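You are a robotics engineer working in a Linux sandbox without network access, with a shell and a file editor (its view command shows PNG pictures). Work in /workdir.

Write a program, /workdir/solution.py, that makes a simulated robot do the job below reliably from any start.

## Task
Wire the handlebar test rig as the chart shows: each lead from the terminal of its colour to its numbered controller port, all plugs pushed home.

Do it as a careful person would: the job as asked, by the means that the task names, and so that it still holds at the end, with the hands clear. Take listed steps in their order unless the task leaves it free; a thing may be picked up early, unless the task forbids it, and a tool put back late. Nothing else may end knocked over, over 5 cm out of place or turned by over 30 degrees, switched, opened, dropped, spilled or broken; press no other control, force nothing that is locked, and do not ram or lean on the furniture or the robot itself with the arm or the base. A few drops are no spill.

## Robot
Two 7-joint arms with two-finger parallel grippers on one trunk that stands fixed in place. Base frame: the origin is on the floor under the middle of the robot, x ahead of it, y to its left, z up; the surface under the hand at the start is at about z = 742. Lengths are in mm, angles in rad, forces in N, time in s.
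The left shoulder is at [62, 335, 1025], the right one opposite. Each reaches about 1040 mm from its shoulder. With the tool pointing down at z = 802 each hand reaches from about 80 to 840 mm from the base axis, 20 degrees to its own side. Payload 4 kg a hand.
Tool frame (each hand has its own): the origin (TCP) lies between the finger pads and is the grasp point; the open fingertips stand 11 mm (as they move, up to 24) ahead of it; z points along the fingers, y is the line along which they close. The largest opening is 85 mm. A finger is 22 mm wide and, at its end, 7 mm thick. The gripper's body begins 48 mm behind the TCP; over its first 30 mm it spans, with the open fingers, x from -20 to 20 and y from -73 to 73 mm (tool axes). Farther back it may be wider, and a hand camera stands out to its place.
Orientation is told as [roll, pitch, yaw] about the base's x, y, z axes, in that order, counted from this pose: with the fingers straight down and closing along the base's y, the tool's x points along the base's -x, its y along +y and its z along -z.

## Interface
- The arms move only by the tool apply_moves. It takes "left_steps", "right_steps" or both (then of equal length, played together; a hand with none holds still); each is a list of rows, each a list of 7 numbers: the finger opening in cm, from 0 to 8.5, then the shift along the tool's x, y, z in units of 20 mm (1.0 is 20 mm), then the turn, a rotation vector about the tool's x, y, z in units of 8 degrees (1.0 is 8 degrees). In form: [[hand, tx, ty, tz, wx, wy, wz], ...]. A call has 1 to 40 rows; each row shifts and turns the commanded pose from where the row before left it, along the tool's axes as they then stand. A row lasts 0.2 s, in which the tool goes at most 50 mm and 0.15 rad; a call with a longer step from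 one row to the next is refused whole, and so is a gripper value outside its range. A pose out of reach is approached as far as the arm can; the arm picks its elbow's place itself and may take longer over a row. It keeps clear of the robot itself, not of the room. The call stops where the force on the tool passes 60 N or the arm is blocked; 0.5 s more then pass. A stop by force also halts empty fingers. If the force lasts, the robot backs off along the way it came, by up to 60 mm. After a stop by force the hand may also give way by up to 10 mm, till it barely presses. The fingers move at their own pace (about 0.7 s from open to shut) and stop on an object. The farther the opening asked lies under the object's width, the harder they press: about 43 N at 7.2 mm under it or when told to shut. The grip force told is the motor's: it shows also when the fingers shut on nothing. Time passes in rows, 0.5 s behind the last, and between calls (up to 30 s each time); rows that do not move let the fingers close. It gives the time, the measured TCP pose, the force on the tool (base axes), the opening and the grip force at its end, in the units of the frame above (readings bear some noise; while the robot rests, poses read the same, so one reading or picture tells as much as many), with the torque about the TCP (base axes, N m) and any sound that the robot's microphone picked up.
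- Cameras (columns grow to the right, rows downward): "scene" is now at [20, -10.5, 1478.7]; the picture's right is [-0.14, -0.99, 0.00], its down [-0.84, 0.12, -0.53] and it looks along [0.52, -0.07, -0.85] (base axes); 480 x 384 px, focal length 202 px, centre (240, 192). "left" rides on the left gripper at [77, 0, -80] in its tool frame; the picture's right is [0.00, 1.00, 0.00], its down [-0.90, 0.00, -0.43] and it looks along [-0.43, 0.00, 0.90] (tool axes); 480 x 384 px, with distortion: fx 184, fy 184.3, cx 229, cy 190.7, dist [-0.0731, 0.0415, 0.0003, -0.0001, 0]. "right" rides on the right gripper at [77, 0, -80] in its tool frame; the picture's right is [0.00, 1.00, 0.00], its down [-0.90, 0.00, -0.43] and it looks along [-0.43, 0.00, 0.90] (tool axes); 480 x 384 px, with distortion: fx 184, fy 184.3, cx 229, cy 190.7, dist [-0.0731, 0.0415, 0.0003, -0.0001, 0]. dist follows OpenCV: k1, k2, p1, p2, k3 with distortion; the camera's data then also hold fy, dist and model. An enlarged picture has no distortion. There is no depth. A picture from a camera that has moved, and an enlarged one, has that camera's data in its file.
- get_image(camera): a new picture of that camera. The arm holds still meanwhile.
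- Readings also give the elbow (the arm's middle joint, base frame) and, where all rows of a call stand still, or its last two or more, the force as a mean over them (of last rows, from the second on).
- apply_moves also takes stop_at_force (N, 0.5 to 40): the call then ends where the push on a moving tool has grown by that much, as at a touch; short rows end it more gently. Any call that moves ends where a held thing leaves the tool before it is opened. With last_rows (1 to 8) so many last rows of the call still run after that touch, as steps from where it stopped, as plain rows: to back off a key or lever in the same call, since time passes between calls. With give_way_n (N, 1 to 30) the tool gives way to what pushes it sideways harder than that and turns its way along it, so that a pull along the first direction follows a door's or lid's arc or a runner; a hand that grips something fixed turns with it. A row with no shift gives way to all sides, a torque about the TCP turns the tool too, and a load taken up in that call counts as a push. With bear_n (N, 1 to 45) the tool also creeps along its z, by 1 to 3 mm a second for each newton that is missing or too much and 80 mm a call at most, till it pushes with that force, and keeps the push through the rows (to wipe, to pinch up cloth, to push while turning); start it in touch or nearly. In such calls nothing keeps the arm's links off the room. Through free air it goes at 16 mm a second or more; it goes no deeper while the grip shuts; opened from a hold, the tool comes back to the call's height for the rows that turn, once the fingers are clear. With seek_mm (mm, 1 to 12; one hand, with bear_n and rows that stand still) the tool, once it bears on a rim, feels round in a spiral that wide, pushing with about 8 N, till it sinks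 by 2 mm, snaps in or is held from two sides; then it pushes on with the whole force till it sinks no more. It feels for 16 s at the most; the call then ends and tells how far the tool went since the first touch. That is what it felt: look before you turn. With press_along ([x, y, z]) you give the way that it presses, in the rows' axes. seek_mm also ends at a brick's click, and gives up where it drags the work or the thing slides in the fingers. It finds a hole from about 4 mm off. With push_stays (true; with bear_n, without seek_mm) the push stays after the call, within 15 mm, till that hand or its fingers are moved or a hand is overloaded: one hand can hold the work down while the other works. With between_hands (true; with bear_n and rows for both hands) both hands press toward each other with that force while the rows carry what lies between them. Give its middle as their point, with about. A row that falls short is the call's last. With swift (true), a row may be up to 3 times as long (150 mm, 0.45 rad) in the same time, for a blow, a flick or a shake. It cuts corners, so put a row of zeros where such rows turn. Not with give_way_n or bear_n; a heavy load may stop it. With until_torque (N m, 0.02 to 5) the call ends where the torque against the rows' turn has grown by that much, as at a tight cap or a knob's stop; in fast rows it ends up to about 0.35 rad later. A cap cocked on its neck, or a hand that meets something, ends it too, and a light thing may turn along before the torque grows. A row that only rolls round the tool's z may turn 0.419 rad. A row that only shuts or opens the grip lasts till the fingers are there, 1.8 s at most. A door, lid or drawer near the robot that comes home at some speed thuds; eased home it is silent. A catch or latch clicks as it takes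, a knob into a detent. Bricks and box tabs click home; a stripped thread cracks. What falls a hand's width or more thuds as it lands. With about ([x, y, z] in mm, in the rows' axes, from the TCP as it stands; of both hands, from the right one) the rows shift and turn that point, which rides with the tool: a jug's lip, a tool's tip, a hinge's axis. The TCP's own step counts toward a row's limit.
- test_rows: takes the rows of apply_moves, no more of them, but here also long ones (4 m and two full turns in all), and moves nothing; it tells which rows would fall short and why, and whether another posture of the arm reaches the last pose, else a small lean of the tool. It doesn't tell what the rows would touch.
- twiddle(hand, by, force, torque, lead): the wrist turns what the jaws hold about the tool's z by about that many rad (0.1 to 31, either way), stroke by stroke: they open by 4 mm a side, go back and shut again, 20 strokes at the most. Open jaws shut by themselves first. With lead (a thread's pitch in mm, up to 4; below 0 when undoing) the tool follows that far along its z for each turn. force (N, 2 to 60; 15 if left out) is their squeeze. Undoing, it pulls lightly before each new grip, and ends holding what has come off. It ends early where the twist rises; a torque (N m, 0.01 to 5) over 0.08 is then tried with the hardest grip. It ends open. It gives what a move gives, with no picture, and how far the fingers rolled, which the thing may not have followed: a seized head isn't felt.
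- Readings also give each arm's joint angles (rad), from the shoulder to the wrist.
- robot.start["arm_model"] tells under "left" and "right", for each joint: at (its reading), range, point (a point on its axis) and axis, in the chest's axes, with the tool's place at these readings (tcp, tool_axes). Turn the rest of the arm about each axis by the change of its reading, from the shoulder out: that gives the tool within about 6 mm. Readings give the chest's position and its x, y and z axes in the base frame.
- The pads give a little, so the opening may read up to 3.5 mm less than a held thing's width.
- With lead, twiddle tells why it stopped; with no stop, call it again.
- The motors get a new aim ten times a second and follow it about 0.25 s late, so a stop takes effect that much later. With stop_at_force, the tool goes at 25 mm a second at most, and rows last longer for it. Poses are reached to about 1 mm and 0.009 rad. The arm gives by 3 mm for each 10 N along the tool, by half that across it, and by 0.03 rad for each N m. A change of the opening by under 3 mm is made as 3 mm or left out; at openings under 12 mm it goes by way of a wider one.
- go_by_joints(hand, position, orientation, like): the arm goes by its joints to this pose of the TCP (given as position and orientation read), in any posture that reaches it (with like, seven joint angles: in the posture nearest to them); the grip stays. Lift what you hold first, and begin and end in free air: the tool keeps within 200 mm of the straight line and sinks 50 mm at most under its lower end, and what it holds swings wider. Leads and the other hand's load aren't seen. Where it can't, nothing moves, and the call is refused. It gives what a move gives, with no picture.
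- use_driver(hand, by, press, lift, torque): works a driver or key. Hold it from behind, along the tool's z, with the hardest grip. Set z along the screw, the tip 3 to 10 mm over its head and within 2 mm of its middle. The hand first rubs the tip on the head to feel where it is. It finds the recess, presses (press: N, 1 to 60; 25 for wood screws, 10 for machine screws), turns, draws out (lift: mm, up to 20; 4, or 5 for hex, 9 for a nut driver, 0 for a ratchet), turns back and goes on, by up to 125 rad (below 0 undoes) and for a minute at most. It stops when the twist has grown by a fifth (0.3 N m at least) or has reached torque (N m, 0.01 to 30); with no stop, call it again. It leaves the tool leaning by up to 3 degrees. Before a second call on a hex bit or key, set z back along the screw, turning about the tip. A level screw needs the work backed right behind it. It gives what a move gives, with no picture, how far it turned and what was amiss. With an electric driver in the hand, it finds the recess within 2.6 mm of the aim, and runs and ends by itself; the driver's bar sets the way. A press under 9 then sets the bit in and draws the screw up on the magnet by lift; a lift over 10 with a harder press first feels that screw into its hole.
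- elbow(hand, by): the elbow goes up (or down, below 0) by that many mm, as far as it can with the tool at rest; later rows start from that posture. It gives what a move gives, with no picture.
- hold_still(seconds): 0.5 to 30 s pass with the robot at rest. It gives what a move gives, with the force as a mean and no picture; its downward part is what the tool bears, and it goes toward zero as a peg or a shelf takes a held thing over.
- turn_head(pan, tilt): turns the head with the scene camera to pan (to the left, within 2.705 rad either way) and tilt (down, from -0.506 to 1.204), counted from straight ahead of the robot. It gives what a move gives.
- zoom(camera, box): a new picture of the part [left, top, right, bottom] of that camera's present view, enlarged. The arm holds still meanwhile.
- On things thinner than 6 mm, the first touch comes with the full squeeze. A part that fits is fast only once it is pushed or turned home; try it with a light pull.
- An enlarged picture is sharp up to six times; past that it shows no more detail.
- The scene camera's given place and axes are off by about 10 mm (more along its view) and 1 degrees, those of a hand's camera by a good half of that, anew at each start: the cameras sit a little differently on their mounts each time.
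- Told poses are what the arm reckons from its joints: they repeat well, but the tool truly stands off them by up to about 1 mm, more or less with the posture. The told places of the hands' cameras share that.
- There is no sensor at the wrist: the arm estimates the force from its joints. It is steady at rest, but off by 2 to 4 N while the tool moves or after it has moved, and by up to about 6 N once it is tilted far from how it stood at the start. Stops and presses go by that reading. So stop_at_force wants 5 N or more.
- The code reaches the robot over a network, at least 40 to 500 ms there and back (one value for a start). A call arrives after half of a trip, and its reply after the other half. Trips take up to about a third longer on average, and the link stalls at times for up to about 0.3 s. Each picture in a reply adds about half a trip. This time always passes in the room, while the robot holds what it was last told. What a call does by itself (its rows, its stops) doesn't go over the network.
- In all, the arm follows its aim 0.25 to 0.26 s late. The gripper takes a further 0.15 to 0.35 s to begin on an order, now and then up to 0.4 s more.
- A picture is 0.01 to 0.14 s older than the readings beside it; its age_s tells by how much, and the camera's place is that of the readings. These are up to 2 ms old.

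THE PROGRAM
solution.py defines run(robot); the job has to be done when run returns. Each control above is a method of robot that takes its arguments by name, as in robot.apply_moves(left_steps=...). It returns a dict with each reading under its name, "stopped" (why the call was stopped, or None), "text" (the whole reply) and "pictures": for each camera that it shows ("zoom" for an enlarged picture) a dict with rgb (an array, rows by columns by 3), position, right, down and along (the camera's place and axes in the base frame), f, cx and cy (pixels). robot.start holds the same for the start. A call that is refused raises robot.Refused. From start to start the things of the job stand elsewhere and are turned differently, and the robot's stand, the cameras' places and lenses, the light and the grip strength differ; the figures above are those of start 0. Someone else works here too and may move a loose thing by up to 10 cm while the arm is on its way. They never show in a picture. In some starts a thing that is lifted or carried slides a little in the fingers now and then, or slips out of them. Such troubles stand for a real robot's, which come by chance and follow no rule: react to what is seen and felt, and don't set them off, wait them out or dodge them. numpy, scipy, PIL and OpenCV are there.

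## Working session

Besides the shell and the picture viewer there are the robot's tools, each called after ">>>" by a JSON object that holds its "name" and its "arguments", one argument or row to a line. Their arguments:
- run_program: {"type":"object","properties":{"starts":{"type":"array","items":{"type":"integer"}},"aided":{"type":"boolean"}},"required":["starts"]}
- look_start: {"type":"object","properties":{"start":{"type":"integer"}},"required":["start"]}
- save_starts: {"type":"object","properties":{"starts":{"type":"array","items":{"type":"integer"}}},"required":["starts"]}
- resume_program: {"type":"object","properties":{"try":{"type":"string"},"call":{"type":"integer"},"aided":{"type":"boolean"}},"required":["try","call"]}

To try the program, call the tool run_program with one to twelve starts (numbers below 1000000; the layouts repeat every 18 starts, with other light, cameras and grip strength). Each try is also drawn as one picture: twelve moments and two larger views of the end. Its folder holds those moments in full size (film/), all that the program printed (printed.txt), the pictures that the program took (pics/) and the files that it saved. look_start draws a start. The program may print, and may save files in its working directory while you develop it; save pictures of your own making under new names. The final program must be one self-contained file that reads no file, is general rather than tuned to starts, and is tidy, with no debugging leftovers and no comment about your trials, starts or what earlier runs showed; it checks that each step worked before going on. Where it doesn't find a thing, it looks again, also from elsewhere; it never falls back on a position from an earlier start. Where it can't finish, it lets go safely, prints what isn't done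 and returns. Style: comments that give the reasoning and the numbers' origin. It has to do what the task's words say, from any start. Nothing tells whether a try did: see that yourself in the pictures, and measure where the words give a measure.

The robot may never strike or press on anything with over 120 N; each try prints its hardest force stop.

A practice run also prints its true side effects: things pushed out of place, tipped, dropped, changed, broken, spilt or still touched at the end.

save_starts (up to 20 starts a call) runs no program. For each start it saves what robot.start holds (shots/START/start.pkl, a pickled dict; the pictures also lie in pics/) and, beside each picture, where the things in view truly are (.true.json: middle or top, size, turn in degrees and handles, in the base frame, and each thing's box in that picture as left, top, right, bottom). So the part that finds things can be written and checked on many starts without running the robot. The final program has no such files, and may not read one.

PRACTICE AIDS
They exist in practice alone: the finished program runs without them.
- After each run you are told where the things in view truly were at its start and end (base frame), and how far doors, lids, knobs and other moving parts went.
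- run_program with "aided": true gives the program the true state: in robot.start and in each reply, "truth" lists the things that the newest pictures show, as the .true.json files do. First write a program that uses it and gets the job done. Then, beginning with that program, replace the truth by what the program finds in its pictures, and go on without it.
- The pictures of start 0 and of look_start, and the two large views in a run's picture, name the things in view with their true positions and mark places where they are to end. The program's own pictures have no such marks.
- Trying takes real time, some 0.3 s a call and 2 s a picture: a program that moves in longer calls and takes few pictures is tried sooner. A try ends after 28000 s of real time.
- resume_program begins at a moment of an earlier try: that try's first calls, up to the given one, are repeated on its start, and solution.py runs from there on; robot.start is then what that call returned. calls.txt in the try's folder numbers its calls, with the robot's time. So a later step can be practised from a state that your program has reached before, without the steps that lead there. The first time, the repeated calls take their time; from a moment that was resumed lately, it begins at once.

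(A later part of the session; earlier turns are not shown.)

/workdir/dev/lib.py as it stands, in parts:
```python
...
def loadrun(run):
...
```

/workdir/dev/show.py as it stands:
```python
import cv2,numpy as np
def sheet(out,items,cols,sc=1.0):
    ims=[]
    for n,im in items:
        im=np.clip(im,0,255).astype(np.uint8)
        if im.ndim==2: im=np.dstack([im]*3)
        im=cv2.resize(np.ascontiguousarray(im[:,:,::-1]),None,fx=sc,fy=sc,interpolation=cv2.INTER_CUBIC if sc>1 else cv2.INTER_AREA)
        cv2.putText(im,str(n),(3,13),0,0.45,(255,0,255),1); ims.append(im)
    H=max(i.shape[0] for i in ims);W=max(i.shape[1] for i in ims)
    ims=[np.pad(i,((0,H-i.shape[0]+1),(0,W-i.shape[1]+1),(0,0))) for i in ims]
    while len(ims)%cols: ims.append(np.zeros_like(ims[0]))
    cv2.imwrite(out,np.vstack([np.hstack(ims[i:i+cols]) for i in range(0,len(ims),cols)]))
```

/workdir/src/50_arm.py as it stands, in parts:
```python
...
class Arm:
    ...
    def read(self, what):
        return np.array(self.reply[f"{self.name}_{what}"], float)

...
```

```bash
cd /workdir && cat src/60_job.py | sed -n 300,560p; cat dev/debug.py dev/lg.py dev/ov.py mk.sh
```

```text
class Job:
    def __init__(self, robot):
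        self.robot = robot
        self.hands = [Hand(robot, name) for name in HANDS]
        self.wired = {}
        self.setbacks = dict.fromkeys(COLOURS, 0)
        self.phantoms = []

    def sockets(self, colour):
        return sorted((colour, self.survey.chart[colour]), key=SOCKETS.get)

    def vacant(self, colour):
        return [socket for socket in self.sockets(colour) if socket not in self.wired]

    def anchors(self, colour):
        """Where the cord leaves plugs that are already home."""
        return [self.rig.point(BOOT_END - BODY_FRONT, SOCKETS[socket]) for socket in self.sockets(colour) if socket in self.wired]

    def nearest_first(self, point):
        return sorted(self.hands, key=lambda hand: np.linalg.norm(point[:2] - SHOULDERS[hand.name]))

    def overview(self):
        for hand in self.hands:
            hand.park()
        views = self.survey.bench_views()
        self.plan = Plan(views, self.rig.point(0, 0, PLUG_RADIUS - SOCKET_HEIGHT), self.rig.yaw, (-400, 0), (-480, 500), 1.0)
        fronts = Plan(views, self.rig.origin, self.rig.yaw, (-90, 10), (-300, 390), 1.0)
        for socket, colour in list(self.wired.items()):
            gap = fronts.gap(colour, self.rig, socket)
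            if gap is None or gap > 2:
                self.inspect(socket)
        self.loose = {colour: self.loose_plugs(colour) for colour in COLOURS if self.vacant(colour)}
        log("loose", {c: [(*np.round(self.rig.local(p.centre)[:2]).astype(int).tolist(), int(np.degrees(p.yaw)), round(p.score, 2)) for p in ps] for c, ps in self.loose.items()})

    def loose_plugs(self, colour):
        found = []
        for plug in self.plan.plugs(colour):
            if len(self.plan.trace(colour, plug.point(BOOT_END), plug.yaw + np.pi)) < 12:
                plug.score *= 0.6
            near = [point for point in self.phantoms if np.linalg.norm(point - plug.centre) < 15]
            if self.rig.local(plug.centre)[0] < -15 and (plug.score > 0.7 or not near):
                found.append(plug)
        found = sorted(found, key=lambda plug: -plug.score)[:len(self.vacant(colour))]
        return sorted(found, key=lambda plug: self.rig.local(plug.centre)[1])

    def inspect(self, socket):
        """A close look at a plug that does not seem home from afar; it is pushed home if need be."""
        colour, point = self.wired[socket], self.rig.point(-20, SOCKETS[socket])
        hand = self.nearest_first(point)[0]
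        gap = hand.look_down(point, self.rig.yaw, hand.rig.origin[2]).gap(colour, hand.rig, socket)
        log("INSPECT", socket, gap)
        try:
            if gap is None:
                del self.wired[socket]
            elif gap > 2:
                hand.reseat(colour, socket, gap)
        except Trouble as trouble:
            log("TROUBLE", trouble)
            self.recover(colour)
        hand.park()

    def next_colour(self):
        """A lead that is begun is finished. Else: a wired cord comes to lie over the loose leads
        between its sockets, and those must then be drawn from under it; that matters the more,
        the farther such a lead has to go and the less slack it will have."""
        fewest = min(self.setbacks[colour] // 4 for colour in self.loose)
        colours = [colour for colour in self.loose if self.setbacks[colour] // 4 == fewest]
        for colour in colours:
            if len(self.vacant(colour)) == 1:
                return colour
        spans = {colour: np.array([SOCKETS[socket] for socket in self.sockets(colour)]) for colour in colours}
        lefts = {colour: np.array([self.rig.local(plug.centre)[1] for plug in self.loose[colour]]) for colour in colours}

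        def burden(over, under):
            covered = np.sum((lefts[under] > spans[over][0] - 25) & (lefts[under] < spans[over][1] + 25))
            if not covered:
                return 0.0
            travel = abs(spans[under].mean() - lefts[under].mean())
            return covered * (0.1 + (travel / (CORD_LENGTH - np.ptp(spans[under]))) ** 2)
        return min(itertools.permutations(colours), key=lambda order: sum(itertools.starmap(burden, itertools.combinations(order, 2))))[0]

    def spots(self, colour, near, hand):
        """Free places to lay a plug, those with most room and closest to `near` first."""
        room = self.plan.room(self.plan.others[colour], 18)
        centres = self.plan.grid[::10, ::10].reshape(-1, 3)
        good = within(self.rig.local(centres), FIELD) & (np.linalg.norm(centres[:, :2] - SHOULDERS[hand.name], axis=1) < ARM_REACH)
        for anchor in self.anchors(colour):
            good &= np.linalg.norm(centres - anchor, axis=1) < CORD_LENGTH - 70
        centres = centres[good]
        free = np.min([self.plan.values(room, centres + along * heading(self.rig.yaw)) for along in (-20, 0, 20)], axis=0)
        cost = np.linalg.norm((centres - near)[:, :2], axis=1) - 10 * np.minimum(free, 26)
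        return [Plug(colour, centre, self.rig.yaw) for centre in centres[np.argsort(cost)]]

    def connect(self, plug, socket):
        """Takes the plug to its socket, if one hand can do both."""
        hold = lying_hold(1.0)
        for lean in LEANS:
            for hand in self.nearest_first((plug.centre + self.rig.socket(socket)) / 2):
                if hand.can_grip(plug, then=hand.way_to(socket, hold, lean) + [hand.before(socket, hold, lean, 35)]):
                    log("=== connect", plug.colour, socket, hand.name, np.degrees(lean), hand.reply["clock"])
                    hand.take(plug)
                    hand.gently(*hand.way_to(socket, hand.lying, lean))
                    hand.seat(plug.colour, socket, lean)
                    self.wired[socket] = plug.colour
                    self.setbacks[plug.colour] = 0
                    return True
        return False

    def relay(self, plug, socket):
        """Lays the plug down near its socket and facing the rig, for the other hand to take."""
        for flip in (0.0, np.pi):
            for hand in self.nearest_first(plug.centre):
                if not hand.can_grip(plug, flip):
                    continue
                for spot in self.spots(plug.colour, self.rig.point(-140, SOCKETS[socket]), hand)[:60:6]:
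                    if hand.can_grip(plug, flip, [hand.over(spot, CARRY, flip), hand.over(spot, 1, flip)]):
                        log("=== relay", plug.colour, hand.name, flip, self.rig.local(spot.centre))
                        hand.take(plug, flip)
                        hand.lay(spot, flip)
                        return True
        return False

    def tow(self, colour, trail):
        """Takes the cord where it lies free and draws the plug at the head of the trail into the open."""
        room = self.plan.room(self.plan.others[colour], SOCKET_HEIGHT)
        free = np.minimum(self.plan.values(room, trail), 18) - 0.02 * np.arange(len(trail))
        free[self.rig.local(trail)[:, 0] > -62] = -99
        for anchor in self.anchors(colour):
            free[np.linalg.norm(trail - anchor, axis=1) < 130] = -99
        if len(trail) < 7 or free[3:-2].max() < 0:
            raise Trouble("the cord lies free nowhere")
        k = 3 + free[3:-2].argmax()
        ahead = trail[k - 2] - trail[k + 2]
        grip = Plug(colour, trail[k], np.arctan2(ahead[1], ahead[0]))
        grip.centre = grip.point(-GRIP_AT)

        pulls = np.array([length * heading(yaw) for length in (50, 80, 120) for yaw in np.radians(np.arange(0, 360, 15))])
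        chain = np.r_[trail[k::-1], [trail[0] + 7 * (trail[0] - trail[1])]]
        links = np.linalg.norm(np.diff(chain, axis=0), axis=1)
        chain = np.repeat(chain[:, None], len(pulls), axis=1)
        crossed = np.zeros(len(pulls))
        for _ in range(24):
            chain[0] += pulls / 24
            crossed = np.maximum(crossed, 16 - self.plan.values(room, chain[0]))
            for j, link in enumerate(links):
                toward = chain[j + 1] - chain[j]
                chain[j + 1] = chain[j] + link * toward / np.linalg.norm(toward, axis=1, keepdims=True)
        nose = (chain[-1] - chain[-2]) / links[-1]
        cost = 0.5 * crossed + 0.03 * np.linalg.norm(pulls, axis=1) - 6 * nose @ heading(self.rig.yaw) \
            - np.minimum(self.plan.values(room, chain[-2] + 20 * nose), 28) + 15 * (pulls @ ahead > 0)
        cost += 100 * ~within(self.rig.local(chain[0]), FIELD) + 50 * ~within(self.rig.local(chain[-2] + 20 * nose), FIELD)
        for anchor in self.anchors(colour):
            cost += 100 * (np.linalg.norm(chain[0] - anchor, axis=1) > CORD_LENGTH - 5 * k - 30)
        for pull in pulls[np.argsort(cost)[:6]]:
            end = Plug(colour, grip.centre + pull, grip.yaw)
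            for hand, flip in itertools.product(self.nearest_first(grip.centre), (0.0, np.pi)):
                if hand.can_grip(grip, flip, [hand.over(end, 1, flip)]):
                    log("=== tow", colour, hand.name, flip, k, self.rig.local(grip.centre), pull)
                    hand.move(hand.over(grip, HOVER, flip), hand.over(grip, CARRY, flip), jaws=JAWS - 4)
                    hand.gently(hand.over(grip, 12, flip))
                    hand.touch_down(grip, flip)
                    hand.shift(0.6 * UP)
                    hand.shift(0, jaws=0.0)
                    log("  cord", hand.read("opening"))
                    if not hand.holding:
                        raise Trouble("the fingers did not close on the cord")
                    hand.gently(hand.over(grip, 5, flip), hand.over(end, 5, flip))
                    hand.let_go()
                    return
        raise Trouble("no hand reaches the cord")

    def lost_end(self, colour):
        """The cord's course from the end at which no plug is seen."""
        known = self.anchors(colour) + [plug.point(BOOT_END) for plug in self.loose[colour]]
        seen = cv2.blur(self.plan.maps[colour], (3, 3)) * within(self.rig.local(self.plan.grid), FIELD)
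        if seen.max() < 0.3:
            raise Trouble("the lead is not to be seen")
        parts, _ = ndimage.label(seen > 0.5 * seen.max())
        points = self.plan.grid[parts == np.bincount(parts[parts > 0]).argmax()]
        seed = points[len(points) // 2]
        yaws = np.radians(np.arange(0, 180, 6))
        yaw = yaws[self.plan.mean(self.plan.maps[colour], seed, yaws, np.arange(-12, 13, 3), [0]).argmax()]
        trail = np.r_[self.plan.trace(colour, seed, yaw)[:0:-1], self.plan.trace(colour, seed, yaw + np.pi)]
        return max((trail, trail[::-1]), key=lambda way: min((np.linalg.norm(way[0] - point) for point in known), default=0))

    def under_wiring(self, plug):
        """Whether a plug that is home stands out over the place where the fingers would go."""
        inward, left, _ = self.rig.local(plug.point(GRIP_AT))
        return inward > -58 and any(abs(left - SOCKETS[socket]) < 36 for socket in self.wired)

    def advance(self, colour):
        """One step toward wiring this lead."""
        plugs, sockets = self.loose[colour], self.vacant(colour)
        if len(plugs) < len(sockets):
            return self.tow(colour, self.lost_end(colour))
        leftwards = sum(SOCKETS[socket] - self.rig.local(plug.centre)[1] for plug, socket in zip(plugs, sockets)) > 0
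        plug, socket = (plugs[-1], sockets[-1]) if leftwards else (plugs[0], sockets[0])
        try:
            if self.setbacks[colour] % 3 != 2 and not self.under_wiring(plug):
                if self.connect(plug, socket) or self.relay(plug, socket):
                    return
        except Missing:
            self.phantoms.append(plug.centre)
            raise
        self.setbacks[colour] += self.setbacks[colour] % 3 == 2
        self.tow(colour, self.plan.trace(colour, plug.point(BOOT_END), plug.yaw + np.pi))

    def recover(self, colour):
        """After a setback: whatever a hand holds is laid on the bench, and the hand is raised."""
        for hand in self.hands:
            if hand.parked:
                continue
            inward, _, height = hand.rig.local(hand.pose[0]) + (SOCKET_HEIGHT - FINGERTIP) * UP
            if hand.holding and height > 10:
                hand.move(hand.pose)
                hand.shift(min(0.0, -55 - inward) * heading(hand.rig.yaw), step=4.0)
                back = hand.aim[1][:, 0]
                spot = self.spots(colour, hand.aim[0] - 50 * heading(hand.rig.yaw), hand)[0]
                spot.yaw = np.arctan2(-back[1], -back[0])
                try:
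                    hand.gently((np.r_[hand.aim[0][:2], hand.rig.bench + FINGERTIP + CARRY], hand.aim[1]))
                    hand.lay(spot)
                    continue
                except Trouble:
                    hand.touch_down(Plug(colour, hand.aim[0] + 0, spot.yaw))
            hand.let_go()

    def work(self):
        self.survey = Survey(self.robot, self.hands)
        self.rig = self.survey.rig
        for _ in range(45):
            self.overview()
            if not self.loose:
                return
            colour = self.next_colour()
            try:
                self.advance(colour)
            except (Trouble, self.robot.Refused) as trouble:
                log("TROUBLE", colour, trouble)
                self.setbacks[colour] += 1
                self.recover(colour)


def run(robot):
    job = Job(robot)
    job.work()


import pickle as _pickle, traceback as _tb
np.set_printoptions(precision=2, suppress=True, linewidth=200, legacy='1.25')
_log = open('log.txt', 'w')
_REC = []
def log(*a):
    _log.write('[%d] ' % _Spy.n + ' '.join(('%.2f' % x if isinstance(x, (float, np.floating)) else str(x)) for x in a) + '\n'); _log.flush()
class _Spy:
    n = 0
    def __init__(s, r):
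        s._r = r; s.start = r.start; s.Refused = r.Refused; s.state = {}
    def __getattr__(s, name):
        def f(**k):
            r = getattr(s._r, name)(**k)
            if name != 'test_rows': _Spy.n += 1
            s.state.update({a: b for a, b in r.items() if a.split('_')[0] in ('left', 'right', 'clock')})
            if r.get('heard') and 'snap' not in str(r.get('heard')): log('HEARD', r['heard'])
            if r.get('stopped') and 'as much as was asked' not in r['stopped']: log('STOP', r['stopped'])
            if name != 'test_rows' and 'out of reach' in r['text']: log('SHORT', [l for l in r['text'].split('\n') if 'out of reach' in l][0][-120:])
            if r.get('pictures'):
                import inspect
                who = [x.function for x in inspect.stack()[1:7]]
                for c, p in r['pictures'].items():
                    _REC.append(dict(n=_Spy.n, cam=k.get('camera'), who=who, state=dict(s.state), truth=r.get('truth'),
                                     pic={a: b for a, b in p.items() if a != 'rgb'}, jpg=cv2.imencode('.png', p['rgb'])[1]))
            return r
        return f
_run = run
_JOBS = []
_init = Job.__init__
def _init2(self, robot):
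    _JOBS.append(self); _init(self, robot)
Job.__init__ = _init2
def run(robot):
    try:
        _run(_Spy(robot))
    except Exception:
        log(_tb.format_exc()); print('CRASH')
    j = _JOBS[0]
    cal = {a.name: (a.mount, a.rig and (a.rig.origin, a.rig.yaw)) for a in j.hands}
    sv = getattr(j, 'survey', None)
    cal['scene'] = (sv and sv.scene_mount, sv and (sv.rig.origin, sv.rig.yaw))
    cal['chart'] = (sv and sv.chart, None)
    _pickle.dump(dict(rec=_REC, cal=cal), open('rec.pkl', 'wb'))
import sys,re
# condensed log
for run in sys.argv[1:]:
    print('#####',run)
    out=[];seat=[]
    for l in open(run+'/log.txt'):
        l=l.rstrip(); m=re.match(r'\[(\d+)\] (.*)',l); n,t=(m.groups() if m else ('',l))
        if t.startswith('cal '):
            cal=t; 
            if out and out[-1].startswith('cal '+t.split()[1]): out[-1]=t
            else: out.append(t)
        elif t.startswith('  seat'):
            w=t.split(); g,b,c,d=float(w[2]),float(w[4]),float(w[5]),float(w[6])
            if abs(g)>2 or c<0.7 or b+d<0.9: out.append('  seat? '+' '.join(w[1:]))
        elif t.startswith('  push'):
            w=t.split(); s=' %.1f@%.0f%s'%(float(w[2]),float(w[3]),'' if w[4]=='None' else '!')
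            if out[-1].startswith('  push'): out[-1]+=s
            else: out.append('  push'+s)
        elif t.startswith('loose'):
            t=re.sub(r"'(\w)\w+': ",r'\1',t).replace(', ',',')
            out.append(f'[{n}] '+t)
        elif t.startswith('  hold'): out.append(re.sub(r' +',' ',t).replace('foreign 0.00','').replace('own 1.00',''))
        else: out.append(f'[{n}] '+t)
    s='\n'.join(out).replace('\n hold',' |h').replace('\n  push',' |push')
    s=re.sub(r'\n\[\d+\]   (grip|cord)',r' |\1',s)
    print(s)
exec(open('dev/lib.py').read())
D=loadrun(sys.argv[1]); rig=D['rig']['scene']; R=D['rec']
lo,hi=(int(sys.argv[2]),int(sys.argv[3])) if len(sys.argv)>3 else (0,9999)
def ortho(views,rig,ahead=(-340,40),across=(-400,440),step=1.0,z=6):
    grid=plane_grid(rig.point(0,0,z-42),-heading(rig.yaw),(-ahead[1],-ahead[0]),-leftward(rig.yaw),(-across[1],-across[0]),step)
    out=np.zeros(grid.shape,np.float32)
    for v in views:
        im,sh=v.sample(grid); out[sh]=im[sh]
    return out
ov=[r for r in R if 'overview' in r['who'] and 'bench_views' in r['who']]
items=[(a['n'],ortho([a['view'],b['view']],rig)) for a,b in zip(ov[::2],ov[1::2]) if lo<=a['n']<=hi]
sheet('v/a.png',items,3 if len(items)>6 else 2,0.7 if len(items)>6 else 0.9)
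items=[('%d %s'%(r['n'],r['who'][2]),r['pic']['rgb']) for r in R if r['cam']!='scene' and 'calibrate' not in r['who'] and lo<=r['n']<=hi]
sheet('v/b.png',items,7 if len(items)>12 else 4,0.5 if len(items)>12 else 0.8)
#!/bin/bash
cd /workdir; cat src/*.py dev/debug.py > solution.py; python3 -m py_compile solution.py; date
```

```bash
cd /workdir && python3 dev/lg.py runs/012_start1 runs/012_start8; cat dev/lib.py
```

```text
##### runs/012_start1
[4] chart {'red': 1, 'yellow': 5, 'green': 4, 'blue': 2, 'white': 3}
[5] chart {'red': 1, 'yellow': 5, 'green': 4, 'blue': 2, 'white': 3}
cal left 7 [ 0.4  -2.88  2.52] [685.48 -10.32 783.23] 0.01 0.26
cal right 8 [-0.12  1.2  -2.46] [687.58 -10.96 784.45] -0.09 0.17
[33] scene [6, 7] [ 0.61 -0.56 -0.3  -0.    0.01 -0.  ] 0.06
[35] loose {w[(-46,29,4,1.0),(-53,101,6,1.0)],r[(-169,-228,-16,0.97),(-154,-158,-14,0.93)],g[(-153,166,8,0.97),(-166,237,10,0.87)],b[(-84,174,13,0.94),(-98,245,12,0.98)],y[(-69,-169,19,0.95),(-95,-102,20,0.99)]}
[35] === connect blue blue left 35.00 27.10
[37] take left [-84.29 174.65] 12.01 1.00 landing [-5.87 -1.25] snagged True |grip 1.47 11.9 |h [-0.79 0. 2.03] -1.49 miss 0.70 edge 0.09 0.08  own 0.99 |h [-0.77 0. 0.77] -1.66 miss 0.18 edge 0.11 0.06   |push 2.5@0 5.2@6 7.2@11 11.1@12! 11.3@21
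[62] loose {w[(-45,29,4,1.0),(-53,102,8,1.0)],r[(-169,-228,-16,0.95),(-154,-157,-14,0.91)],g[(-154,169,13,0.91),(-153,203,3,0.97)],b[(-100,229,81,0.97)],y[(-69,-169,19,0.97),(-94,-101,18,0.8)]}
[62] === connect blue 2 left 0.00 108.40
[64] take left [-99.47 228.5 ] 86.28 1.00 landing [-0.39 -5.99] snagged True |grip 1.37 11.9 |h [0.09 0. 0.83] -0.55 miss 1.09 edge 0.11 0.11   |h [-0.5 0. -0.69] -4.98 miss 0.67 edge 0.10 0.06   |push 3.4@3 6.8@8 10.1@9! 11.3@20
[86] SHORT approached as far as the arm can: row 2 (row 2: joint 4 at its end (1 is at the shoulder); short by 20.0 mm and 0.0 rad)
[89] loose {w[(-46,30,5,1.0),(-53,101,7,1.0)],r[(-169,-228,-16,0.97),(-154,-157,-14,0.91)],g[(-155,168,13,0.9),(-153,202,3,0.96)],y[(-69,-169,19,0.8),(-95,-102,20,0.97)]}
[89] === connect white white left 0.00 157.90
[91] take left [-54.77 101.48] 6.85 1.00 landing None snagged False |grip 1.27 11.9 |h [-0.89 0. 2.23] -2.59 miss 0.85 edge 0.16 0.26   |h [-0.29 0. 0.22] -3.20 miss 1.32 edge 0.20 0.24   |push 4.0@4 6.1@10 10.6@11! 10.9@20
[110] loose {w[(-45,29,-40,0.78)],r[(-169,-228,-16,0.95),(-154,-157,-14,0.9)],g[(-155,168,13,0.85),(-153,203,3,0.97)],y[(-69,-169,18,0.81),(-95,-101,20,0.96)]}
[110] === tow white left 0.00 6 [-81.81  62.97 -36.  ] [-69.28  40.     0.  ] |cord 2.8
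[122] loose {w[(-114,72,-38,1.0)],r[(-169,-228,-16,0.95),(-154,-157,-14,0.91)],g[(-154,168,12,0.91),(-153,202,3,0.97)],y[(-69,-169,18,0.81),(-95,-101,20,0.96)]}
[122] === connect white 3 left 0.00 225.40
[124] take left [-115.1    72.03] -45.14 1.00 landing None snagged True |grip 1.27 11.9 |h [0.28 0. 0.96] -0.68 miss 0.71 edge 0.17 0.11   |h [0.34 0. 1.17] -1.03 miss 1.22 edge 0.18 0.32   |push 3.6@4 5.5@10 9.0@12 10.4@18! 11.1@28
[143] SHORT approached as far as the arm can: row 2 (row 2: joint 4 at its end (1 is at the shoulder); short by 11.0 mm and 0.0 rad)
[146] loose {r[(-169,-228,-16,0.96),(-154,-158,-14,0.93)],g[(-154,168,11,0.86),(-154,202,3,0.83)],y[(-69,-169,18,0.8),(-95,-102,20,0.98)]}
[146] === connect green 4 left 0.00 268.30
[148] take left [-155.    167.67] 9.72 0.94 landing [-12.84   3.89] snagged True |grip 1.37 11.9 |h [ 8.36 0. -7.4 ] 13.59 miss 0.36 edge 0.12 0.05   |h [-2.07 0. -0.46] -4.69 miss 0.06 edge 0.15 0.07   |push 3.0@3 4.8@7
[165] SHORT  approached as far as the arm can: row 1 (row 1: joint 4 at its end (1 is at the shoulder); short by 4.0 mm and 0.0 rad) |push 4.8@7
[166] SHORT  approached as far as the arm can: row 3 (row 3: joint 4 at its end (1 is at the shoulder); short by 5.0 mm and 0.0 rad) |push 5.8@12
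[167] SHORT  approached as far as the arm can: row 2 (row 2: joint 4 at its end (1 is at the shoulder); short by 4.0 mm and 0.0 rad) |push 6.2@14
[168] SHORT  approached as far as the arm can: row 2 (row 2: joint 4 at its end (1 is at the shoulder); short by 4.0 mm and 0.0 rad) |push 7.2@16
[169] SHORT  approached as far as the arm can: row 2 (row 2: joint 4 at its end (1 is at the shoulder); short by 4.0 mm and 0.0 rad) |push 10.1@12!
[170] SHORT  approached as far as the arm can: row 2 (row 2: joint 4 at its end (1 is at the shoulder); short by 4.0 mm and 0.0 rad) |push 11.0@12
[174] SHORT approached as far as the arm can: row 1 (row 1: joint 4 at its end (1 is at the shoulder); short by 40.0 mm and 0.0 rad)
[177] loose {r[(-169,-228,-16,0.96),(-154,-157,-14,0.9)],g[(-154,203,4,0.83)],y[(-69,-169,18,0.8),(-95,-101,20,0.97)]}
[177] === connect green green left 0.00 326.20
[179] take left [-153.31  202.99] 2.27 0.94 landing [-11.99  -0.48] snagged True |grip 10.57 0.0
[187] TROUBLE green the fingers did not close on the plug
[188] STOP stopped in row 1 (left hand): the held thing left the tool; the commanded pose is now the measured one
[193] loose {r[(-169,-228,-17,0.95),(-154,-157,-14,0.9)],g[(-150,206,46,0.98)],y[(-69,-169,19,0.8),(-95,-102,20,0.98)]}
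[193] === connect green green left 0.00 349.90
[195] take left [-149.99  204.85] 48.00 0.99 landing [-10.7    1.56] snagged True |grip 5.27 11.9 |h [-0.88 0. -0.11] -0.64 miss 2.18 edge 0.11 0.12   |h [-0.88 0. -0.26] -1.09 miss 0.09 edge 0.13 0.04   |push 2.8@4 5.0@10 6.7@17 11.1@16! 11.4@25
[220] loose {r[(-169,-228,-16,0.96),(-154,-157,-14,0.91)],y[(-69,-169,18,0.8),(-95,-102,20,0.98)]}
[220] === connect red red left 0.00 392.40
[221] SHORT oached as far as the arm can: row 14 (row 14: joint 4 at its end (1 is at the shoulder); short by 10.0 mm and 0.017 rad)
[222] take left [-154.32 -156.81] -14.28 1.00 landing [-5.81  1.48] snagged True |grip 1.27 11.9 |h [-2.11 0. 2.86] -0.56 miss 0.99 edge 0.13 0.15   |h [0.11 0. 0.67] 0.29 miss 0.69 edge 0.13 0.06   |push 2.8@2 5.3@6 8.3@10 10.8@17! 11.1@25
[247] loose {r[(-182,-147,-89,0.9)],y[(-69,-169,18,0.81),(-98,-103,16,0.97)]}
[247] === connect red 1 right 20.00 50.00
[249] take right [-180.85 -148.34] -90.86 1.00 landing [11.95 -3.18] snagged True |grip 4.25 11.9 |h [ 1.45 0. -0.73] 5.58 miss 0.12 edge 0.16 0.16   |h [ 2.11 0. -1.9 ] 5.62 miss 0.24 edge 0.15 0.11   |push 1.8@5 4.1@10 7.8@13! 9.2@20
[273] loose {y[(-69,-169,20,0.85),(-98,-102,6,0.93)]}
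[273] === connect yellow yellow right 0.00 496.90
[275] take right [ -69.33 -169.56] 21.14 1.00 landing [-4.51 -4.96] snagged True |grip 0.65 11.9 |h [-0.23 0. 0.99] -0.32 miss 0.36 edge 0.20 0.13 foreign 0.01 own 0.98 |h [0.04 0. 0.36] 0.11 miss 0.22 edge 0.21 0.16 foreign 0.01  |push 2.9@4 4.8@11 6.4@18 10.8@20! 11.2@28
[300] loose {y[(-98,-102,8,0.95)]}
[300] === connect yellow 5 right 0.00 539.90
[302] take right [ -98.44 -102.94] 7.43 1.00 landing [-5.95 -0.78] snagged True |grip 0.55 11.9 |h [-0.14 0. 1.08] -0.43 miss 0.29 edge 0.22 0.11 foreign 0.01  |h [0.35 0. 0.12] -0.34 miss 0.03 edge 0.22 0.15   |push 2.5@5 4.6@11 5.9@17 9.9@21! 10.7@28
[327] loose {}
##### runs/012_start8
[4] chart {'red': 1, 'yellow': 5, 'green': 4, 'blue': 2, 'white': 3}
[5] chart {'red': 1, 'yellow': 5, 'green': 4, 'blue': 2, 'white': 3}
cal left 8 [-3.08  1.39 -6.41] [637.54 -60.63 783.79] 0.10 0.20
cal right 8 [ 1.03 -3.55 -6.15] [636.99 -60.47 784.11] -0.03 0.16
[33] scene [7, 6] [-2.51 -3.12  8.27 -0.   -0.02 -0.  ] 0.03
[35] loose {w[(-66,-14,-14,1.0),(-47,55,-13,1.0)],r[(-47,-242,12,0.95),(-64,-172,12,0.97)],g[(-171,253,31,0.94),(-209,314,32,0.99)],b[(-53,170,-3,0.91),(-48,242,-2,0.92)],y[(-58,-129,0,0.89),(-59,-56,0,0.89)]}
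[35] === connect white white left 0.00 31.00
[37] take left [-48.87  56.36] -12.56 1.00 landing None snagged False |grip 1.21 12.0 |h [-0.46 0. 1.03] -1.27 miss 0.91 edge 0.20 0.26   |h [-0.26 0. 0.48] -1.20 miss 0.39 edge 0.23 0.16   |push 3.0@3 5.0@10 6.2@16 10.7@17! 10.9@25
[57] loose {w[(-67,-15,-55,0.99)],r[(-47,-242,12,0.95),(-64,-172,12,0.97)],g[(-171,253,31,0.94),(-209,314,32,0.99)],b[(-53,170,-3,0.91),(-48,242,-2,0.93)],y[(-58,-129,0,0.89),(-59,-56,0,0.88)]}
[57] === connect white 3 right 0.00 55.60
[59] take right [-67.77 -14.46] -59.42 1.00 landing None snagged True |grip 1.19 12.0 |h [-1.16 0. 1.18] -1.19 miss 0.58 edge 0.21 0.13   |h [-0.53 0. 0.04] -0.60 miss 0.99 edge 0.26 0.29   |push 2.1@4 3.7@10 5.5@17 10.5@17! 10.6@24
[80] loose {r[(-47,-242,12,0.95),(-64,-172,12,0.97)],g[(-171,253,31,0.95),(-210,313,33,0.91)],b[(-53,170,-2,0.92),(-48,242,-2,0.93)],y[(-58,-129,0,0.88),(-59,-56,0,0.89)]}
[80] === connect blue blue right 0.00 147.30
[82] take right [-53.88 170.84] -2.86 1.00 landing None snagged False |grip 1.09 12.0 |h [-0.44 0. 1.01] -1.01 miss 0.48 edge 0.15 0.12   |h [0.2 0. 0.24] -0.08 miss 0.46 edge 0.12 0.08   |push 3.4@4 5.0@10 8.9@14 10.5@18! 11.0@27
[102] loose {r[(-47,-242,12,0.95),(-64,-172,12,0.97)],g[(-168,247,27,0.95),(-210,313,33,0.9)],b[(-44,227,64,0.95)],y[(-56,-128,0,0.74),(-59,-56,0,0.89)]}
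[102] === connect blue 2 left 0.00 105.90
[104] take left [-43.42 226.54] 67.44 1.00 landing [-2.3  -5.54] snagged True |grip 1.11 12.0 |h [-0.64 0. 0.87] -0.30 miss 0.45 edge 0.13 0.16   |h [-1.01 0. 0.58] -0.71 miss 0.29 edge 0.14 0.09   |push 3.0@4 5.1@10 9.0@11! 10.2@16
[128] loose {r[(-47,-242,12,0.94),(-64,-172,12,0.97)],g[(-168,247,27,0.94),(-210,313,33,0.9)],y[(-58,-128,0,0.88),(-59,-56,0,0.89)]}
[128] === connect green 4 left 0.00 250.20
[130] take left [-168.38  247.52] 28.01 1.00 landing [-5.3  -2.82] snagged True |grip 1.31 12.0 |h [-0.12 0. 0.32] -0.50 miss 0.33 edge 0.11 0.16   |h [-0.91 0. 0.01] -0.48 miss 0.10 edge 0.12 0.08   |push 3.8@1 5.8@6 10.0@7! 11.0@16
[152] SHORT approached as far as the arm can: row 2 (row 2: joint 4 at its end (1 is at the shoulder); short by 10.0 mm and 0.0 rad)
[155] loose {r[(-47,-242,12,0.95),(-64,-172,12,0.97)],g[(-211,313,82,0.97)],y[(-58,-128,0,0.89),(-59,-56,0,0.89)]}
[155] === connect green green left 0.00 306.90
[157] take left [-211.42  312.74] 85.73 1.00 landing [-0.45 -5.98] snagged True |grip 1.31 12.0 |h [-0.11 0. 1.42] -0.49 miss 0.21 edge 0.13 0.16   |h [-0.38 0. 0.24] -0.34 miss 0.72 edge 0.13 0.08   |push 2.9@4 4.0@11 5.7@16 10.5@17! 10.9@25
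[182] loose {r[(-47,-242,12,0.95),(-64,-172,12,0.97)],y[(-58,-128,0,0.88),(-59,-56,1,0.89)]}
[182] === connect red red right 20.00 198.10
[184] take right [ -64.12 -173.18] 13.14 1.00 landing [-5.84 -1.36] snagged True |grip 1.19 12.0 |h [-1.16 0. 1.24] -0.77 miss 0.14 edge 0.13 0.13   |h [-0.7 0. 0.14] -0.60 miss 0.05 edge 0.15 0.11   |push 3.2@7 5.0@12 9.4@11! 10.1@18
[208] loose {r[(-104,-146,-73,0.77)],y[(-58,-128,0,0.76),(-59,-57,0,0.89)]}
[208] === connect red 1 right 0.00 418.30
[210] take right [-104.14 -145.01] -71.43 1.00 landing [-0.93 -6.64] snagged False |grip 5.39 12.7 |h [ 2.86 0. -3.56] 6.14 miss 1.43 edge 0.15 0.19   |h [ 3.32 0. -3.82] 6.51 miss 1.59 edge 0.14 0.10   |push 2.3@4 4.6@9 8.3@13! 8.3@21
[233] loose {y[(-57,-128,0,0.91),(-59,-56,0,0.89)]}
[233] === connect yellow yellow right 0.00 467.20
[235] take right [ -57.54 -129.23] 0.57 1.00 landing [0. 0.] snagged False |grip 1.09 12.0 |h [-0.5 0. 1.62] -1.39 miss 0.39 edge 0.22 0.11   |h [-0.15 0. 0.58] -1.02 miss 0.41 edge 0.21 0.10   |push 3.5@3 5.9@7 10.4@10! 10.8@18
[258] loose {y[(-58,-56,-4,0.93)]}
[258] === connect yellow 5 right 0.00 513.60
[260] take right [-58.64 -56.38] -4.58 1.00 landing None snagged False |grip 1.09 12.0 |h [-1.19 0. 1.13] -1.38 miss 0.48 edge 0.20 0.11   |h [-0.1 0. 0.07] -1.17 miss 0.18 edge 0.21 0.14   |push 2.3@4 4.7@9 9.7@9! 10.0@18
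[279] loose {}
import glob,json,pickle,sys,time
_src=''.join(open(f).read() for f in sorted(glob.glob('/workdir/src/*.py')))
exec(compile(_src,'core','exec'))
np.set_printoptions(precision=2,suppress=True,linewidth=170)
def loadpic(f):
    d=json.load(open(f[:-4]+'.json'))
    d={k:(np.array(v) if isinstance(v,list) else v) for k,v in d.items()}
    d['rgb']=cv2.imread(f)[:,:,::-1].copy()
    return d
exec(open('/workdir/dev/show.py').read())
def log(*a): print(*a)
def loadrun(run):
    D=pickle.load(open(run+'/rec.pkl','rb'))
    for r in D['rec']:
        r['pic']['rgb']=cv2.imdecode(r.pop('jpg'),1)
        m=D['cal'][r['cam']][0]
        r['view']=View(r['pic'],np.zeros(6) if m is None else m)
    D['rig']={k:Rig(*v[1]) for k,v in D['cal'].items() if v[1]}
    return D
```

```bash
cd /workdir && python3 dev/lg.py runs/012_start14 runs/012_start17; ls runs/012_start1 runs/012_start1/film
```

```text
##### runs/012_start14
[4] chart {'red': 1, 'yellow': 5, 'green': 4, 'blue': 2, 'white': 3}
[5] chart {'red': 1, 'yellow': 5, 'green': 4, 'blue': 2, 'white': 3}
cal left 7 [-1.66 -2.01 -3.65] [ 686.67 -110.26  789.62] -0.22 0.05
[10] SHORT pproached as far as the arm can: row 4 (row 4: joint 4 at its end (1 is at the shoulder); short by 4.0 mm and 0.105 rad)
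cal left 7 [-3.6  -6.39  0.02] [ 687.66 -111.06  783.66] 0.16 0.27
cal right 8 [ 2.31  1.13 -7.87] [ 687.29 -109.52  783.09] -0.16 0.50
[34] scene [8, 6] [ 0.21 -0.28  5.1   0.   -0.01 -0.01] 0.04
[36] loose {w[(-43,35,-2,1.0),(-38,107,-1,1.0)],r[(-144,-241,-19,0.88),(-118,-173,-19,0.92)],g[(-111,268,19,0.91),(-135,335,20,0.96)],b[(-159,56,-13,0.99),(-143,127,-13,0.98)],y[(-125,-91,-10,0.96),(-111,-20,-10,0.98)]}
[36] === connect white white left 0.00 27.80
[38] take left [-39.81 108.07] -2.86 1.00 landing None snagged False |grip 1.54 12.1 |h [0.3 0. 0.95] -1.00 miss 0.32 edge 0.23 0.27   |h [0.59 0. 0.43] -0.63 miss 0.55 edge 0.24 0.25   |push 4.0@6 6.2@11 10.8@11! 10.8@20
[57] loose {w[(-43,35,-7,1.0)],r[(-144,-241,-19,0.89),(-118,-173,-19,0.93)],g[(-110,268,23,0.77),(-135,335,20,0.96)],b[(-145,93,-5,0.91),(-143,126,-14,0.97)],y[(-125,-91,-10,0.96),(-111,-20,-10,0.98)]}
[57] === connect white 3 right 0.00 50.80
[59] take right [-44.98  34.76] -8.57 1.00 landing None snagged False |grip 2.01 12.1 |h [0.39 0. 1.02] -2.06 miss 1.24 edge 0.19 0.24   |h [0.35 0. 1.47] -2.14 miss 0.98 edge 0.20 0.27   |push 2.2@5 4.2@11 5.7@19 9.8@22! 9.9@31
  seat? 3 -2.50 -1.00 0.94 1.00 1.00
[79] loose {r[(-144,-241,-19,0.89),(-118,-173,-20,0.92)],g[(-111,268,20,0.88),(-136,335,21,0.94)],b[(-91,81,0,0.53),(-143,126,-17,0.81)],y[(-125,-91,-10,0.95),(-111,-20,-10,0.98)]}
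[79] === connect red red right 20.00 129.20
[81] take right [-119.28 -172.97] -21.14 1.00 landing [-5.6   2.16] snagged True |grip 2.01 12.1 |h [-1.27 0. 0.8 ] -1.55 miss 0.93 edge 0.15 0.18   |h [-1.54 0. 0.98] -2.53 miss 1.08 edge 0.12 0.05   |push 2.0@4 3.4@10 4.4@17 9.3@19! 9.4@26
[104] SHORT approached as far as the arm can: row 2 (row 2: joint 4 at its end (1 is at the shoulder); short by 21.0 mm and 0.0 rad)
[107] loose {r[(-155,-142,-86,0.89)],g[(-111,268,20,0.9),(-135,335,20,0.96)],b[(-92,80,-1,0.6),(-141,125,-18,0.77)],y[(-125,-91,-10,0.83),(-111,-20,-10,0.98)]}
[107] === connect red 1 right 0.00 186.50
[109] take right [-152.42 -143.66] -88.00 1.00 landing [-0.21  6.  ] snagged True |grip 2.11 12.1 |h [1.22 0. 1.06] 3.25 miss 0.30 edge 0.11 0.13   |h [1.57 0. 0.76] 3.03 miss 0.52 edge 0.14 0.10   |push 3.0@3 5.1@10 8.8@12 10.1@20! 10.0@30
[134] loose {g[(-111,267,21,0.88),(-135,335,20,0.97)],b[(-143,126,-17,0.82),(-375,459,102,0.21)],y[(-125,-91,-13,0.94),(-111,-20,-10,0.97)]}
[134] === connect yellow yellow right 0.00 230.70
[136] take right [-125.38  -90.56] -12.01 1.00 landing [-5.87  1.25] snagged True |grip 1.91 12.1 |h [0.42 0. 1.44] -0.93 miss 0.58 edge 0.17 0.08  own 0.99 |h [0.13 0. 1.27] -0.67 miss 1.28 edge 0.18 0.11   |push 3.0@2 5.6@8 6.8@15 10.8@19! 11.0@27
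[161] loose {g[(-111,267,21,0.91),(-135,335,20,0.96)],b[(-143,126,-17,0.83)],y[(-110,-20,25,0.95)]}
[161] === connect yellow 5 right 0.00 273.20
[163] take right [-111.68  -20.58] 26.86 1.00 landing [-5.35 -2.71] snagged True |grip 14.11 0.0
[171] TROUBLE yellow the fingers did not close on the plug
[177] loose {g[(-111,267,21,0.91),(-136,335,20,0.95)],b[(-143,125,-18,0.83)],y[(-104,-27,47,0.95)]}
[177] === connect yellow 5 right 0.00 294.90
[179] take right [-103.83  -28.97] 50.29 1.00 landing [-3.83 -4.62] snagged True |grip 2.21 12.1 |h [-1.1 0. 1.48] -1.01 miss 0.43 edge 0.15 0.08  own 0.99 |h [-1.44 0. 1.24] -1.56 miss 0.86 edge 0.16 0.09  own 0.99 |push 3.6@2 6.0@9 10.3@9! 10.3@20
[203] loose {g[(-111,267,21,0.89),(-135,335,20,0.96)],b[(-92,81,0,0.38),(-143,126,-17,0.83)]}
[203] === connect blue blue right 0.00 332.60
[205] take right [-98.02  80.34] -2.89 0.64 landing [ 3.75 14.83] snagged True |grip 12.01 0.0
[213] TROUBLE blue the fingers did not close on the plug
[219] loose {g[(-111,267,21,0.91),(-136,335,21,0.93)],b[(-91,67,-6,0.77),(-143,125,-18,0.82)]}
[219] === connect blue blue right 0.00 353.70
[221] take right [-94.39  67.77] -9.72 0.99 landing [ 10.31 -10.9 ] snagged True |grip 5.91 12.1 |h [1.67 0. 0.39] 1.68 miss 0.32 edge 0.13 0.09  own 0.99 |h [ 2.26 0. -0.39] 1.91 miss 0.88 edge 0.11 0.06  own 0.99 |push 3.0@4 4.6@12 5.8@18 10.5@18! 10.5@29
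[246] loose {g[(-111,267,18,0.85),(-136,335,21,0.96)],b[(-142,126,-18,0.82)]}
[246] === connect blue 2 right 0.00 401.40
[248] take right [-144.29  126.34] -21.73 0.88 landing [-15.59  -6.7 ] snagged True |grip 14.01 0.0
[256] TROUBLE blue the fingers did not close on the plug
[262] loose {g[(-111,268,24,0.76),(-135,335,20,0.96)],b[(-140,128,48,0.9)]}
[262] === connect blue 2 right 0.00 423.20
[264] take right [-141.4  126.4] 50.29 0.93 landing [-3.83 -4.62] snagged True |grip 2.01 12.1 |h [1.1 0. 0.81] -1.62 miss 0.25 edge 0.11 0.18  own 0.99 |h [0.98 0. 1.23] -2.08 miss 0.73 edge 0.11 0.07   |push 2.8@6 4.8@12 9.5@12! 9.5@22
[288] loose {g[(-111,267,21,0.81),(-136,335,20,0.95)]}
[288] === connect green 4 right 0.00 466.00
[289] SHORT oached as far as the arm can: row 14 (row 14: joint 4 at its end (1 is at the shoulder); short by 48.0 mm and 0.052 rad)
[290] take right [-112.26  267.38] 22.30 0.84 landing [-10.11   8.83] snagged True |grip 2.01 12.1 |h [0.93 0. 1.04] -0.76 miss 1.23 edge 0.10 0.07   |h [1.05 0. 1.17] -1.69 miss 0.59 edge 0.09 0.05   |push 3.1@3 4.9@7 8.5@11! 9.9@20
[314] loose {g[(-137,334,72,0.96)]}
[314] === connect green green left 0.00 93.90
[316] take left [-137.07  334.19] 76.56 1.00 landing [-1.39 -5.84] snagged True |grip 1.64 12.1 |h [2.81 0. 0.73] -0.00 miss 1.03 edge 0.14 0.16   |h [2.54 0. 0.01] 0.46 miss 1.21 edge 0.12 0.09   |push 2.0@8 4.1@13 4.8@20 9.9@20! 10.0@29
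[341] loose {}
##### runs/012_start17
[4] chart {'red': 1, 'yellow': 5, 'green': 4, 'blue': 2, 'white': 3}
[5] chart {'red': 1, 'yellow': 5, 'green': 4, 'blue': 2, 'white': 3}
cal left 8 [-1.24  6.61 -6.4 ] [636.55 -11.97 783.9 ] 0.01 0.20
cal right 8 [-0.28 -2.49  0.03] [637.33 -10.14 783.58] 0.18 0.37
[33] scene [6, 7] [-0.56  2.82  6.42  0.01  0.01  0.  ] 0.04
[35] loose {w[(-88,35,-17,1.0),(-64,103,-16,1.0)],r[(-108,-297,-6,0.88),(-101,-226,-6,0.92)],g[(-121,275,34,0.92),(-167,332,34,0.89)],b[(-143,141,0,0.96),(-142,211,2,0.91)],y[(-141,-98,-19,0.92),(-115,-31,-19,0.9)]}
[35] === connect blue blue right 0.00 48.70
[37] take right [-143.46  141.65] -1.15 1.00 landing [-5.82  9.12] snagged True |grip 5.32 12.0 |h [0.05 0. 0.91] -0.01 miss 0.10 edge 0.14 0.10   |h [ 0.17 0. -0.1 ] 0.50 miss 0.26 edge 0.11 0.07   |push 2.9@3 4.7@8 7.6@12 10.3@18! 10.3@25
[62] loose {w[(-87,34,-19,1.0),(-66,103,-10,1.0)],r[(-108,-297,-6,0.87),(-101,-226,-5,0.94)],g[(-122,276,54,0.94),(-168,332,45,0.9)],b[(-150,211,52,0.91)],y[(-141,-98,-20,0.94),(-115,-31,-21,0.91)]}
[62] === connect blue 2 left 0.00 27.20
[64] take left [-151.32  210.38] 51.99 1.00 landing [ 5.24 -7.91] snagged True |grip 2.70 12.0 |h [-0.53 0. -1.77] -2.18 miss 0.12 edge 0.12 0.16   |h [-0.42 0. -2.53] -1.73 miss 0.31 edge 0.13 0.11   |push 2.4@5 4.5@10 8.2@13 9.8@19! 9.9@28
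[89] loose {w[(-87,36,-17,0.5),(-66,103,-12,1.0)],r[(-107,-298,-6,0.94),(-101,-226,-6,0.92)],g[(-122,248,88,0.91),(-177,264,92,0.94)],y[(-141,-98,-18,0.77),(-115,-31,-21,0.9)]}
[89] === connect white white left 0.00 143.40
[91] take left [-67.47 103.16] -14.85 1.00 landing None snagged False |grip 1.60 12.0 |h [-0.96 0. 0.97] -1.82 miss 0.79 edge 0.19 0.20   |h [-0.91 0. 0.58] -1.89 miss 1.23 edge 0.23 0.23   |push 3.8@4 5.8@12 9.2@16 10.9@21! 11.5@29
[111] loose {w[(-87,33,-22,0.99)],r[(-108,-298,-6,0.88),(-101,-226,-6,0.93)],g[(-183,253,93,0.87),(-164,264,109,0.83)],y[(-115,-31,-20,0.9)]}
[111] === connect white 3 left 0.00 183.80
[113] take left [-88.1   35.05] -21.14 0.81 landing [-3.25 -8.39] snagged True |grip 1.70 12.0 |h [-3.64 0. 1.04] -2.26 miss 0.91 edge 0.20 0.13   |h [-2.78 0. 1.05] -1.97 miss 1.16 edge 0.23 0.25   |push 3.5@4 5.5@8 9.3@10! 10.4@16
[137] loose {r[(-108,-298,-7,0.88),(-101,-226,-6,0.93)],g[(-161,246,111,0.87),(-182,252,87,0.89)],y[(-141,-98,-18,0.86),(-115,-31,-21,0.88)]}
[137] === connect green 4 left 0.00 223.10
[139] take left [-161.23  245.86] 112.57 1.00 landing [ 3.92 -1.62] snagged True |grip 11.10 0.0
[147] TROUBLE green the fingers did not close on the plug
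[153] loose {r[(-108,-298,-7,0.88),(-101,-226,-6,0.92)],g[(-161,245,112,0.86),(-182,251,90,0.84)],y[(-141,-98,-18,0.89),(-115,-31,-21,0.91)]}
[153] === connect green 4 left 0.00 244.50
[155] take left [-161.3   245.31] 112.00 1.00 landing [ 3.91 -1.66] snagged True |grip 13.40 0.0
[163] TROUBLE green the fingers did not close on the plug
[169] loose {r[(-108,-297,-6,0.88),(-101,-226,-5,0.93)],g[(-161,246,111,0.88),(-183,251,93,0.87)],y[(-141,-98,-18,0.85),(-115,-31,-19,0.9)]}
[169] === tow green left 0.00 13 [-127.29  167.66  -36.  ] [ 40.   -69.28   0.  ] |cord 2.8
[181] loose {r[(-108,-298,-7,0.88),(-101,-226,-5,0.93)],g[(-125,175,121,0.88),(-183,251,94,0.95)],y[(-141,-98,-19,0.96),(-115,-31,-19,0.9)]}
[181] === connect green 4 left 0.00 289.60
[183] take left [-125.9   175.17] 125.71 1.00 landing [ 5.94 -3.12] snagged True |grip 5.40 12.0 |h [-1.15 0. 1.64] -3.46 miss 0.33 edge 0.12 0.10   |h [-1.06 0. 0.63] -1.88 miss 1.44 edge 0.13 0.11   |push 2.0@4 4.0@12 5.2@18 9.2@20! 10.5@25
[208] loose {r[(-108,-297,-6,0.87),(-101,-226,-5,0.93)],g[(-178,236,86,0.94)],y[(-141,-98,-19,0.93),(-115,-31,-19,0.9)]}
[208] === connect green green left 0.00 334.40
[210] take left [-178.19  236.22] 89.15 1.00 landing [-0.04 -3.  ] snagged True |grip 1.40 12.0 |h [0.45 0. 0.5 ] 0.24 miss 0.26 edge 0.12 0.13   |h [-0.45 0. 0.69] 0.03 miss 0.63 edge 0.14 0.08   |push 1.8@8 3.5@14 4.9@20 6.2@28 9.8@30! 10.6@34
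[236] loose {r[(-108,-297,-6,0.87),(-101,-226,-6,0.92)],y[(-141,-98,-19,0.93),(-115,-31,-19,0.91)]}
[236] === connect red red right 35.00 99.30
[238] take right [-102.19 -225.52] -5.14 1.00 landing [-5.98  0.54] snagged True |grip 1.82 12.0 |h [0.39 0. 1.15] -0.79 miss 0.14 edge 0.14 0.15   |h [0.9 0. 0.52] -0.34 miss 0.21 edge 0.13 0.10   |push 3.2@3 5.2@7 8.8@10 10.9@15! 11.0@20
[263] loose {r[(-132,-155,-88,0.84)],y[(-177,-87,166,0.26),(-114,-31,-19,0.75)]}
[263] === connect red 1 right 0.00 432.40
[265] take right [-134.13 -153.33] -81.72 1.00 landing None snagged False |grip 1.82 12.9 |h [-0.13 0. -2.62] 11.43 miss 0.97 edge 0.17 0.11   |h [ 0.16 0. -3.69] 11.48 miss 1.46 edge 0.22 0.14   |push 1.9@8 3.4@14 4.6@22 9.1@22! 9.2@30
[285] loose {y[(-141,-98,-19,0.92),(-115,-31,-19,0.91)]}
[285] === connect yellow yellow right 0.00 472.80
[287] take right [-142.06  -97.55] -19.99 1.00 landing [-4.61  4.87] snagged True |grip 1.62 12.0 |h [1.47 0. 0.9 ] -0.19 miss 0.19 edge 0.17 0.13   |h [1.54 0. 0.79] -0.13 miss 0.38 edge 0.17 0.16   |push 2.8@6 5.1@13 9.6@14! 9.6@24
[311] loose {y[(-112,-30,21,0.97)]}
[311] === connect yellow 5 right 0.00 515.00
[313] take right [-112.74  -30.82] 22.28 1.00 landing [-6.69  0.5 ] snagged True |grip 1.72 12.0 |h [0.34 0. 0.49] -0.75 miss 0.43 edge 0.20 0.39   |h [0.37 0. 0.64] -0.30 miss 0.62 edge 0.19 0.13   |push 2.8@4 4.8@9 9.4@11! 10.0@19
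[337] loose {}
runs/012_start1:
calls.txt
film
film.png
log.txt
pics
printed.txt
rec.pkl
solution.py

runs/012_start1/film:
00_0s.png
01_20s.png
02_46s.png
03_70s.png
04_104s.png
05_131s.png
06_187s.png
07_235s.png
08_302s.png
09_379s.png
10_487s.png
11_583s.png
```

```bash
cd /workdir && cat dev/show.py && cat > dev/t11.py <<'E'
exec(open('dev/lib.py').read())
items=[]
for run,ns in (('012_start1',[179]),('012_start14',[163,205,248]),('012_start17',[139,155])):
    D=loadrun('runs/'+run)
    for n in ns:
        for r in D['rec']:
            if n<=r['n']<=n+8 and r['cam']!='scene':
                items.append(('%s %d %s'%(run[9:],r['n'],r['who'][2]),r['pic']['rgb']))
sheet('v/a.png',items,4,0.85)
E
python3 dev/t11.py; sed -n 175,192p runs/012_start1/calls.txt | cut -c1-250
```

```text
import cv2,numpy as np
def sheet(out,items,cols,sc=1.0):
    ims=[]
    for n,im in items:
        im=np.clip(im,0,255).astype(np.uint8)
        if im.ndim==2: im=np.dstack([im]*3)
        im=cv2.resize(np.ascontiguousarray(im[:,:,::-1]),None,fx=sc,fy=sc,interpolation=cv2.INTER_CUBIC if sc>1 else cv2.INTER_AREA)
        cv2.putText(im,str(n),(3,13),0,0.45,(255,0,255),1); ims.append(im)
    H=max(i.shape[0] for i in ims);W=max(i.shape[1] for i in ims)
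    ims=[np.pad(i,((0,H-i.shape[0]+1),(0,W-i.shape[1]+1),(0,0))) for i in ims]
    while len(ims)%cols: ims.append(np.zeros_like(ims[0]))
    cv2.imwrite(out,np.vstack([np.hstack(ims[i:i+cols]) for i in range(0,len(ims),cols)]))
175 306.7 s apply_moves
176 307.5 s apply_moves
177 308.8 s apply_moves
178 309.9 s apply_moves
179 311.0 s apply_moves
180 312.0 s apply_moves
181 313.1 s apply_moves
182 314.0 s apply_moves
183 315.6 s apply_moves
184 320.4 s apply_moves
185 321.2 s apply_moves
186 326.2 s go_by_joints
187 326.3 s zoom
188 326.6 s zoom
189 327.9 s test_rows
190 330.8 s apply_moves
191 330.9 s zoom
192 333.4 s apply_moves
```

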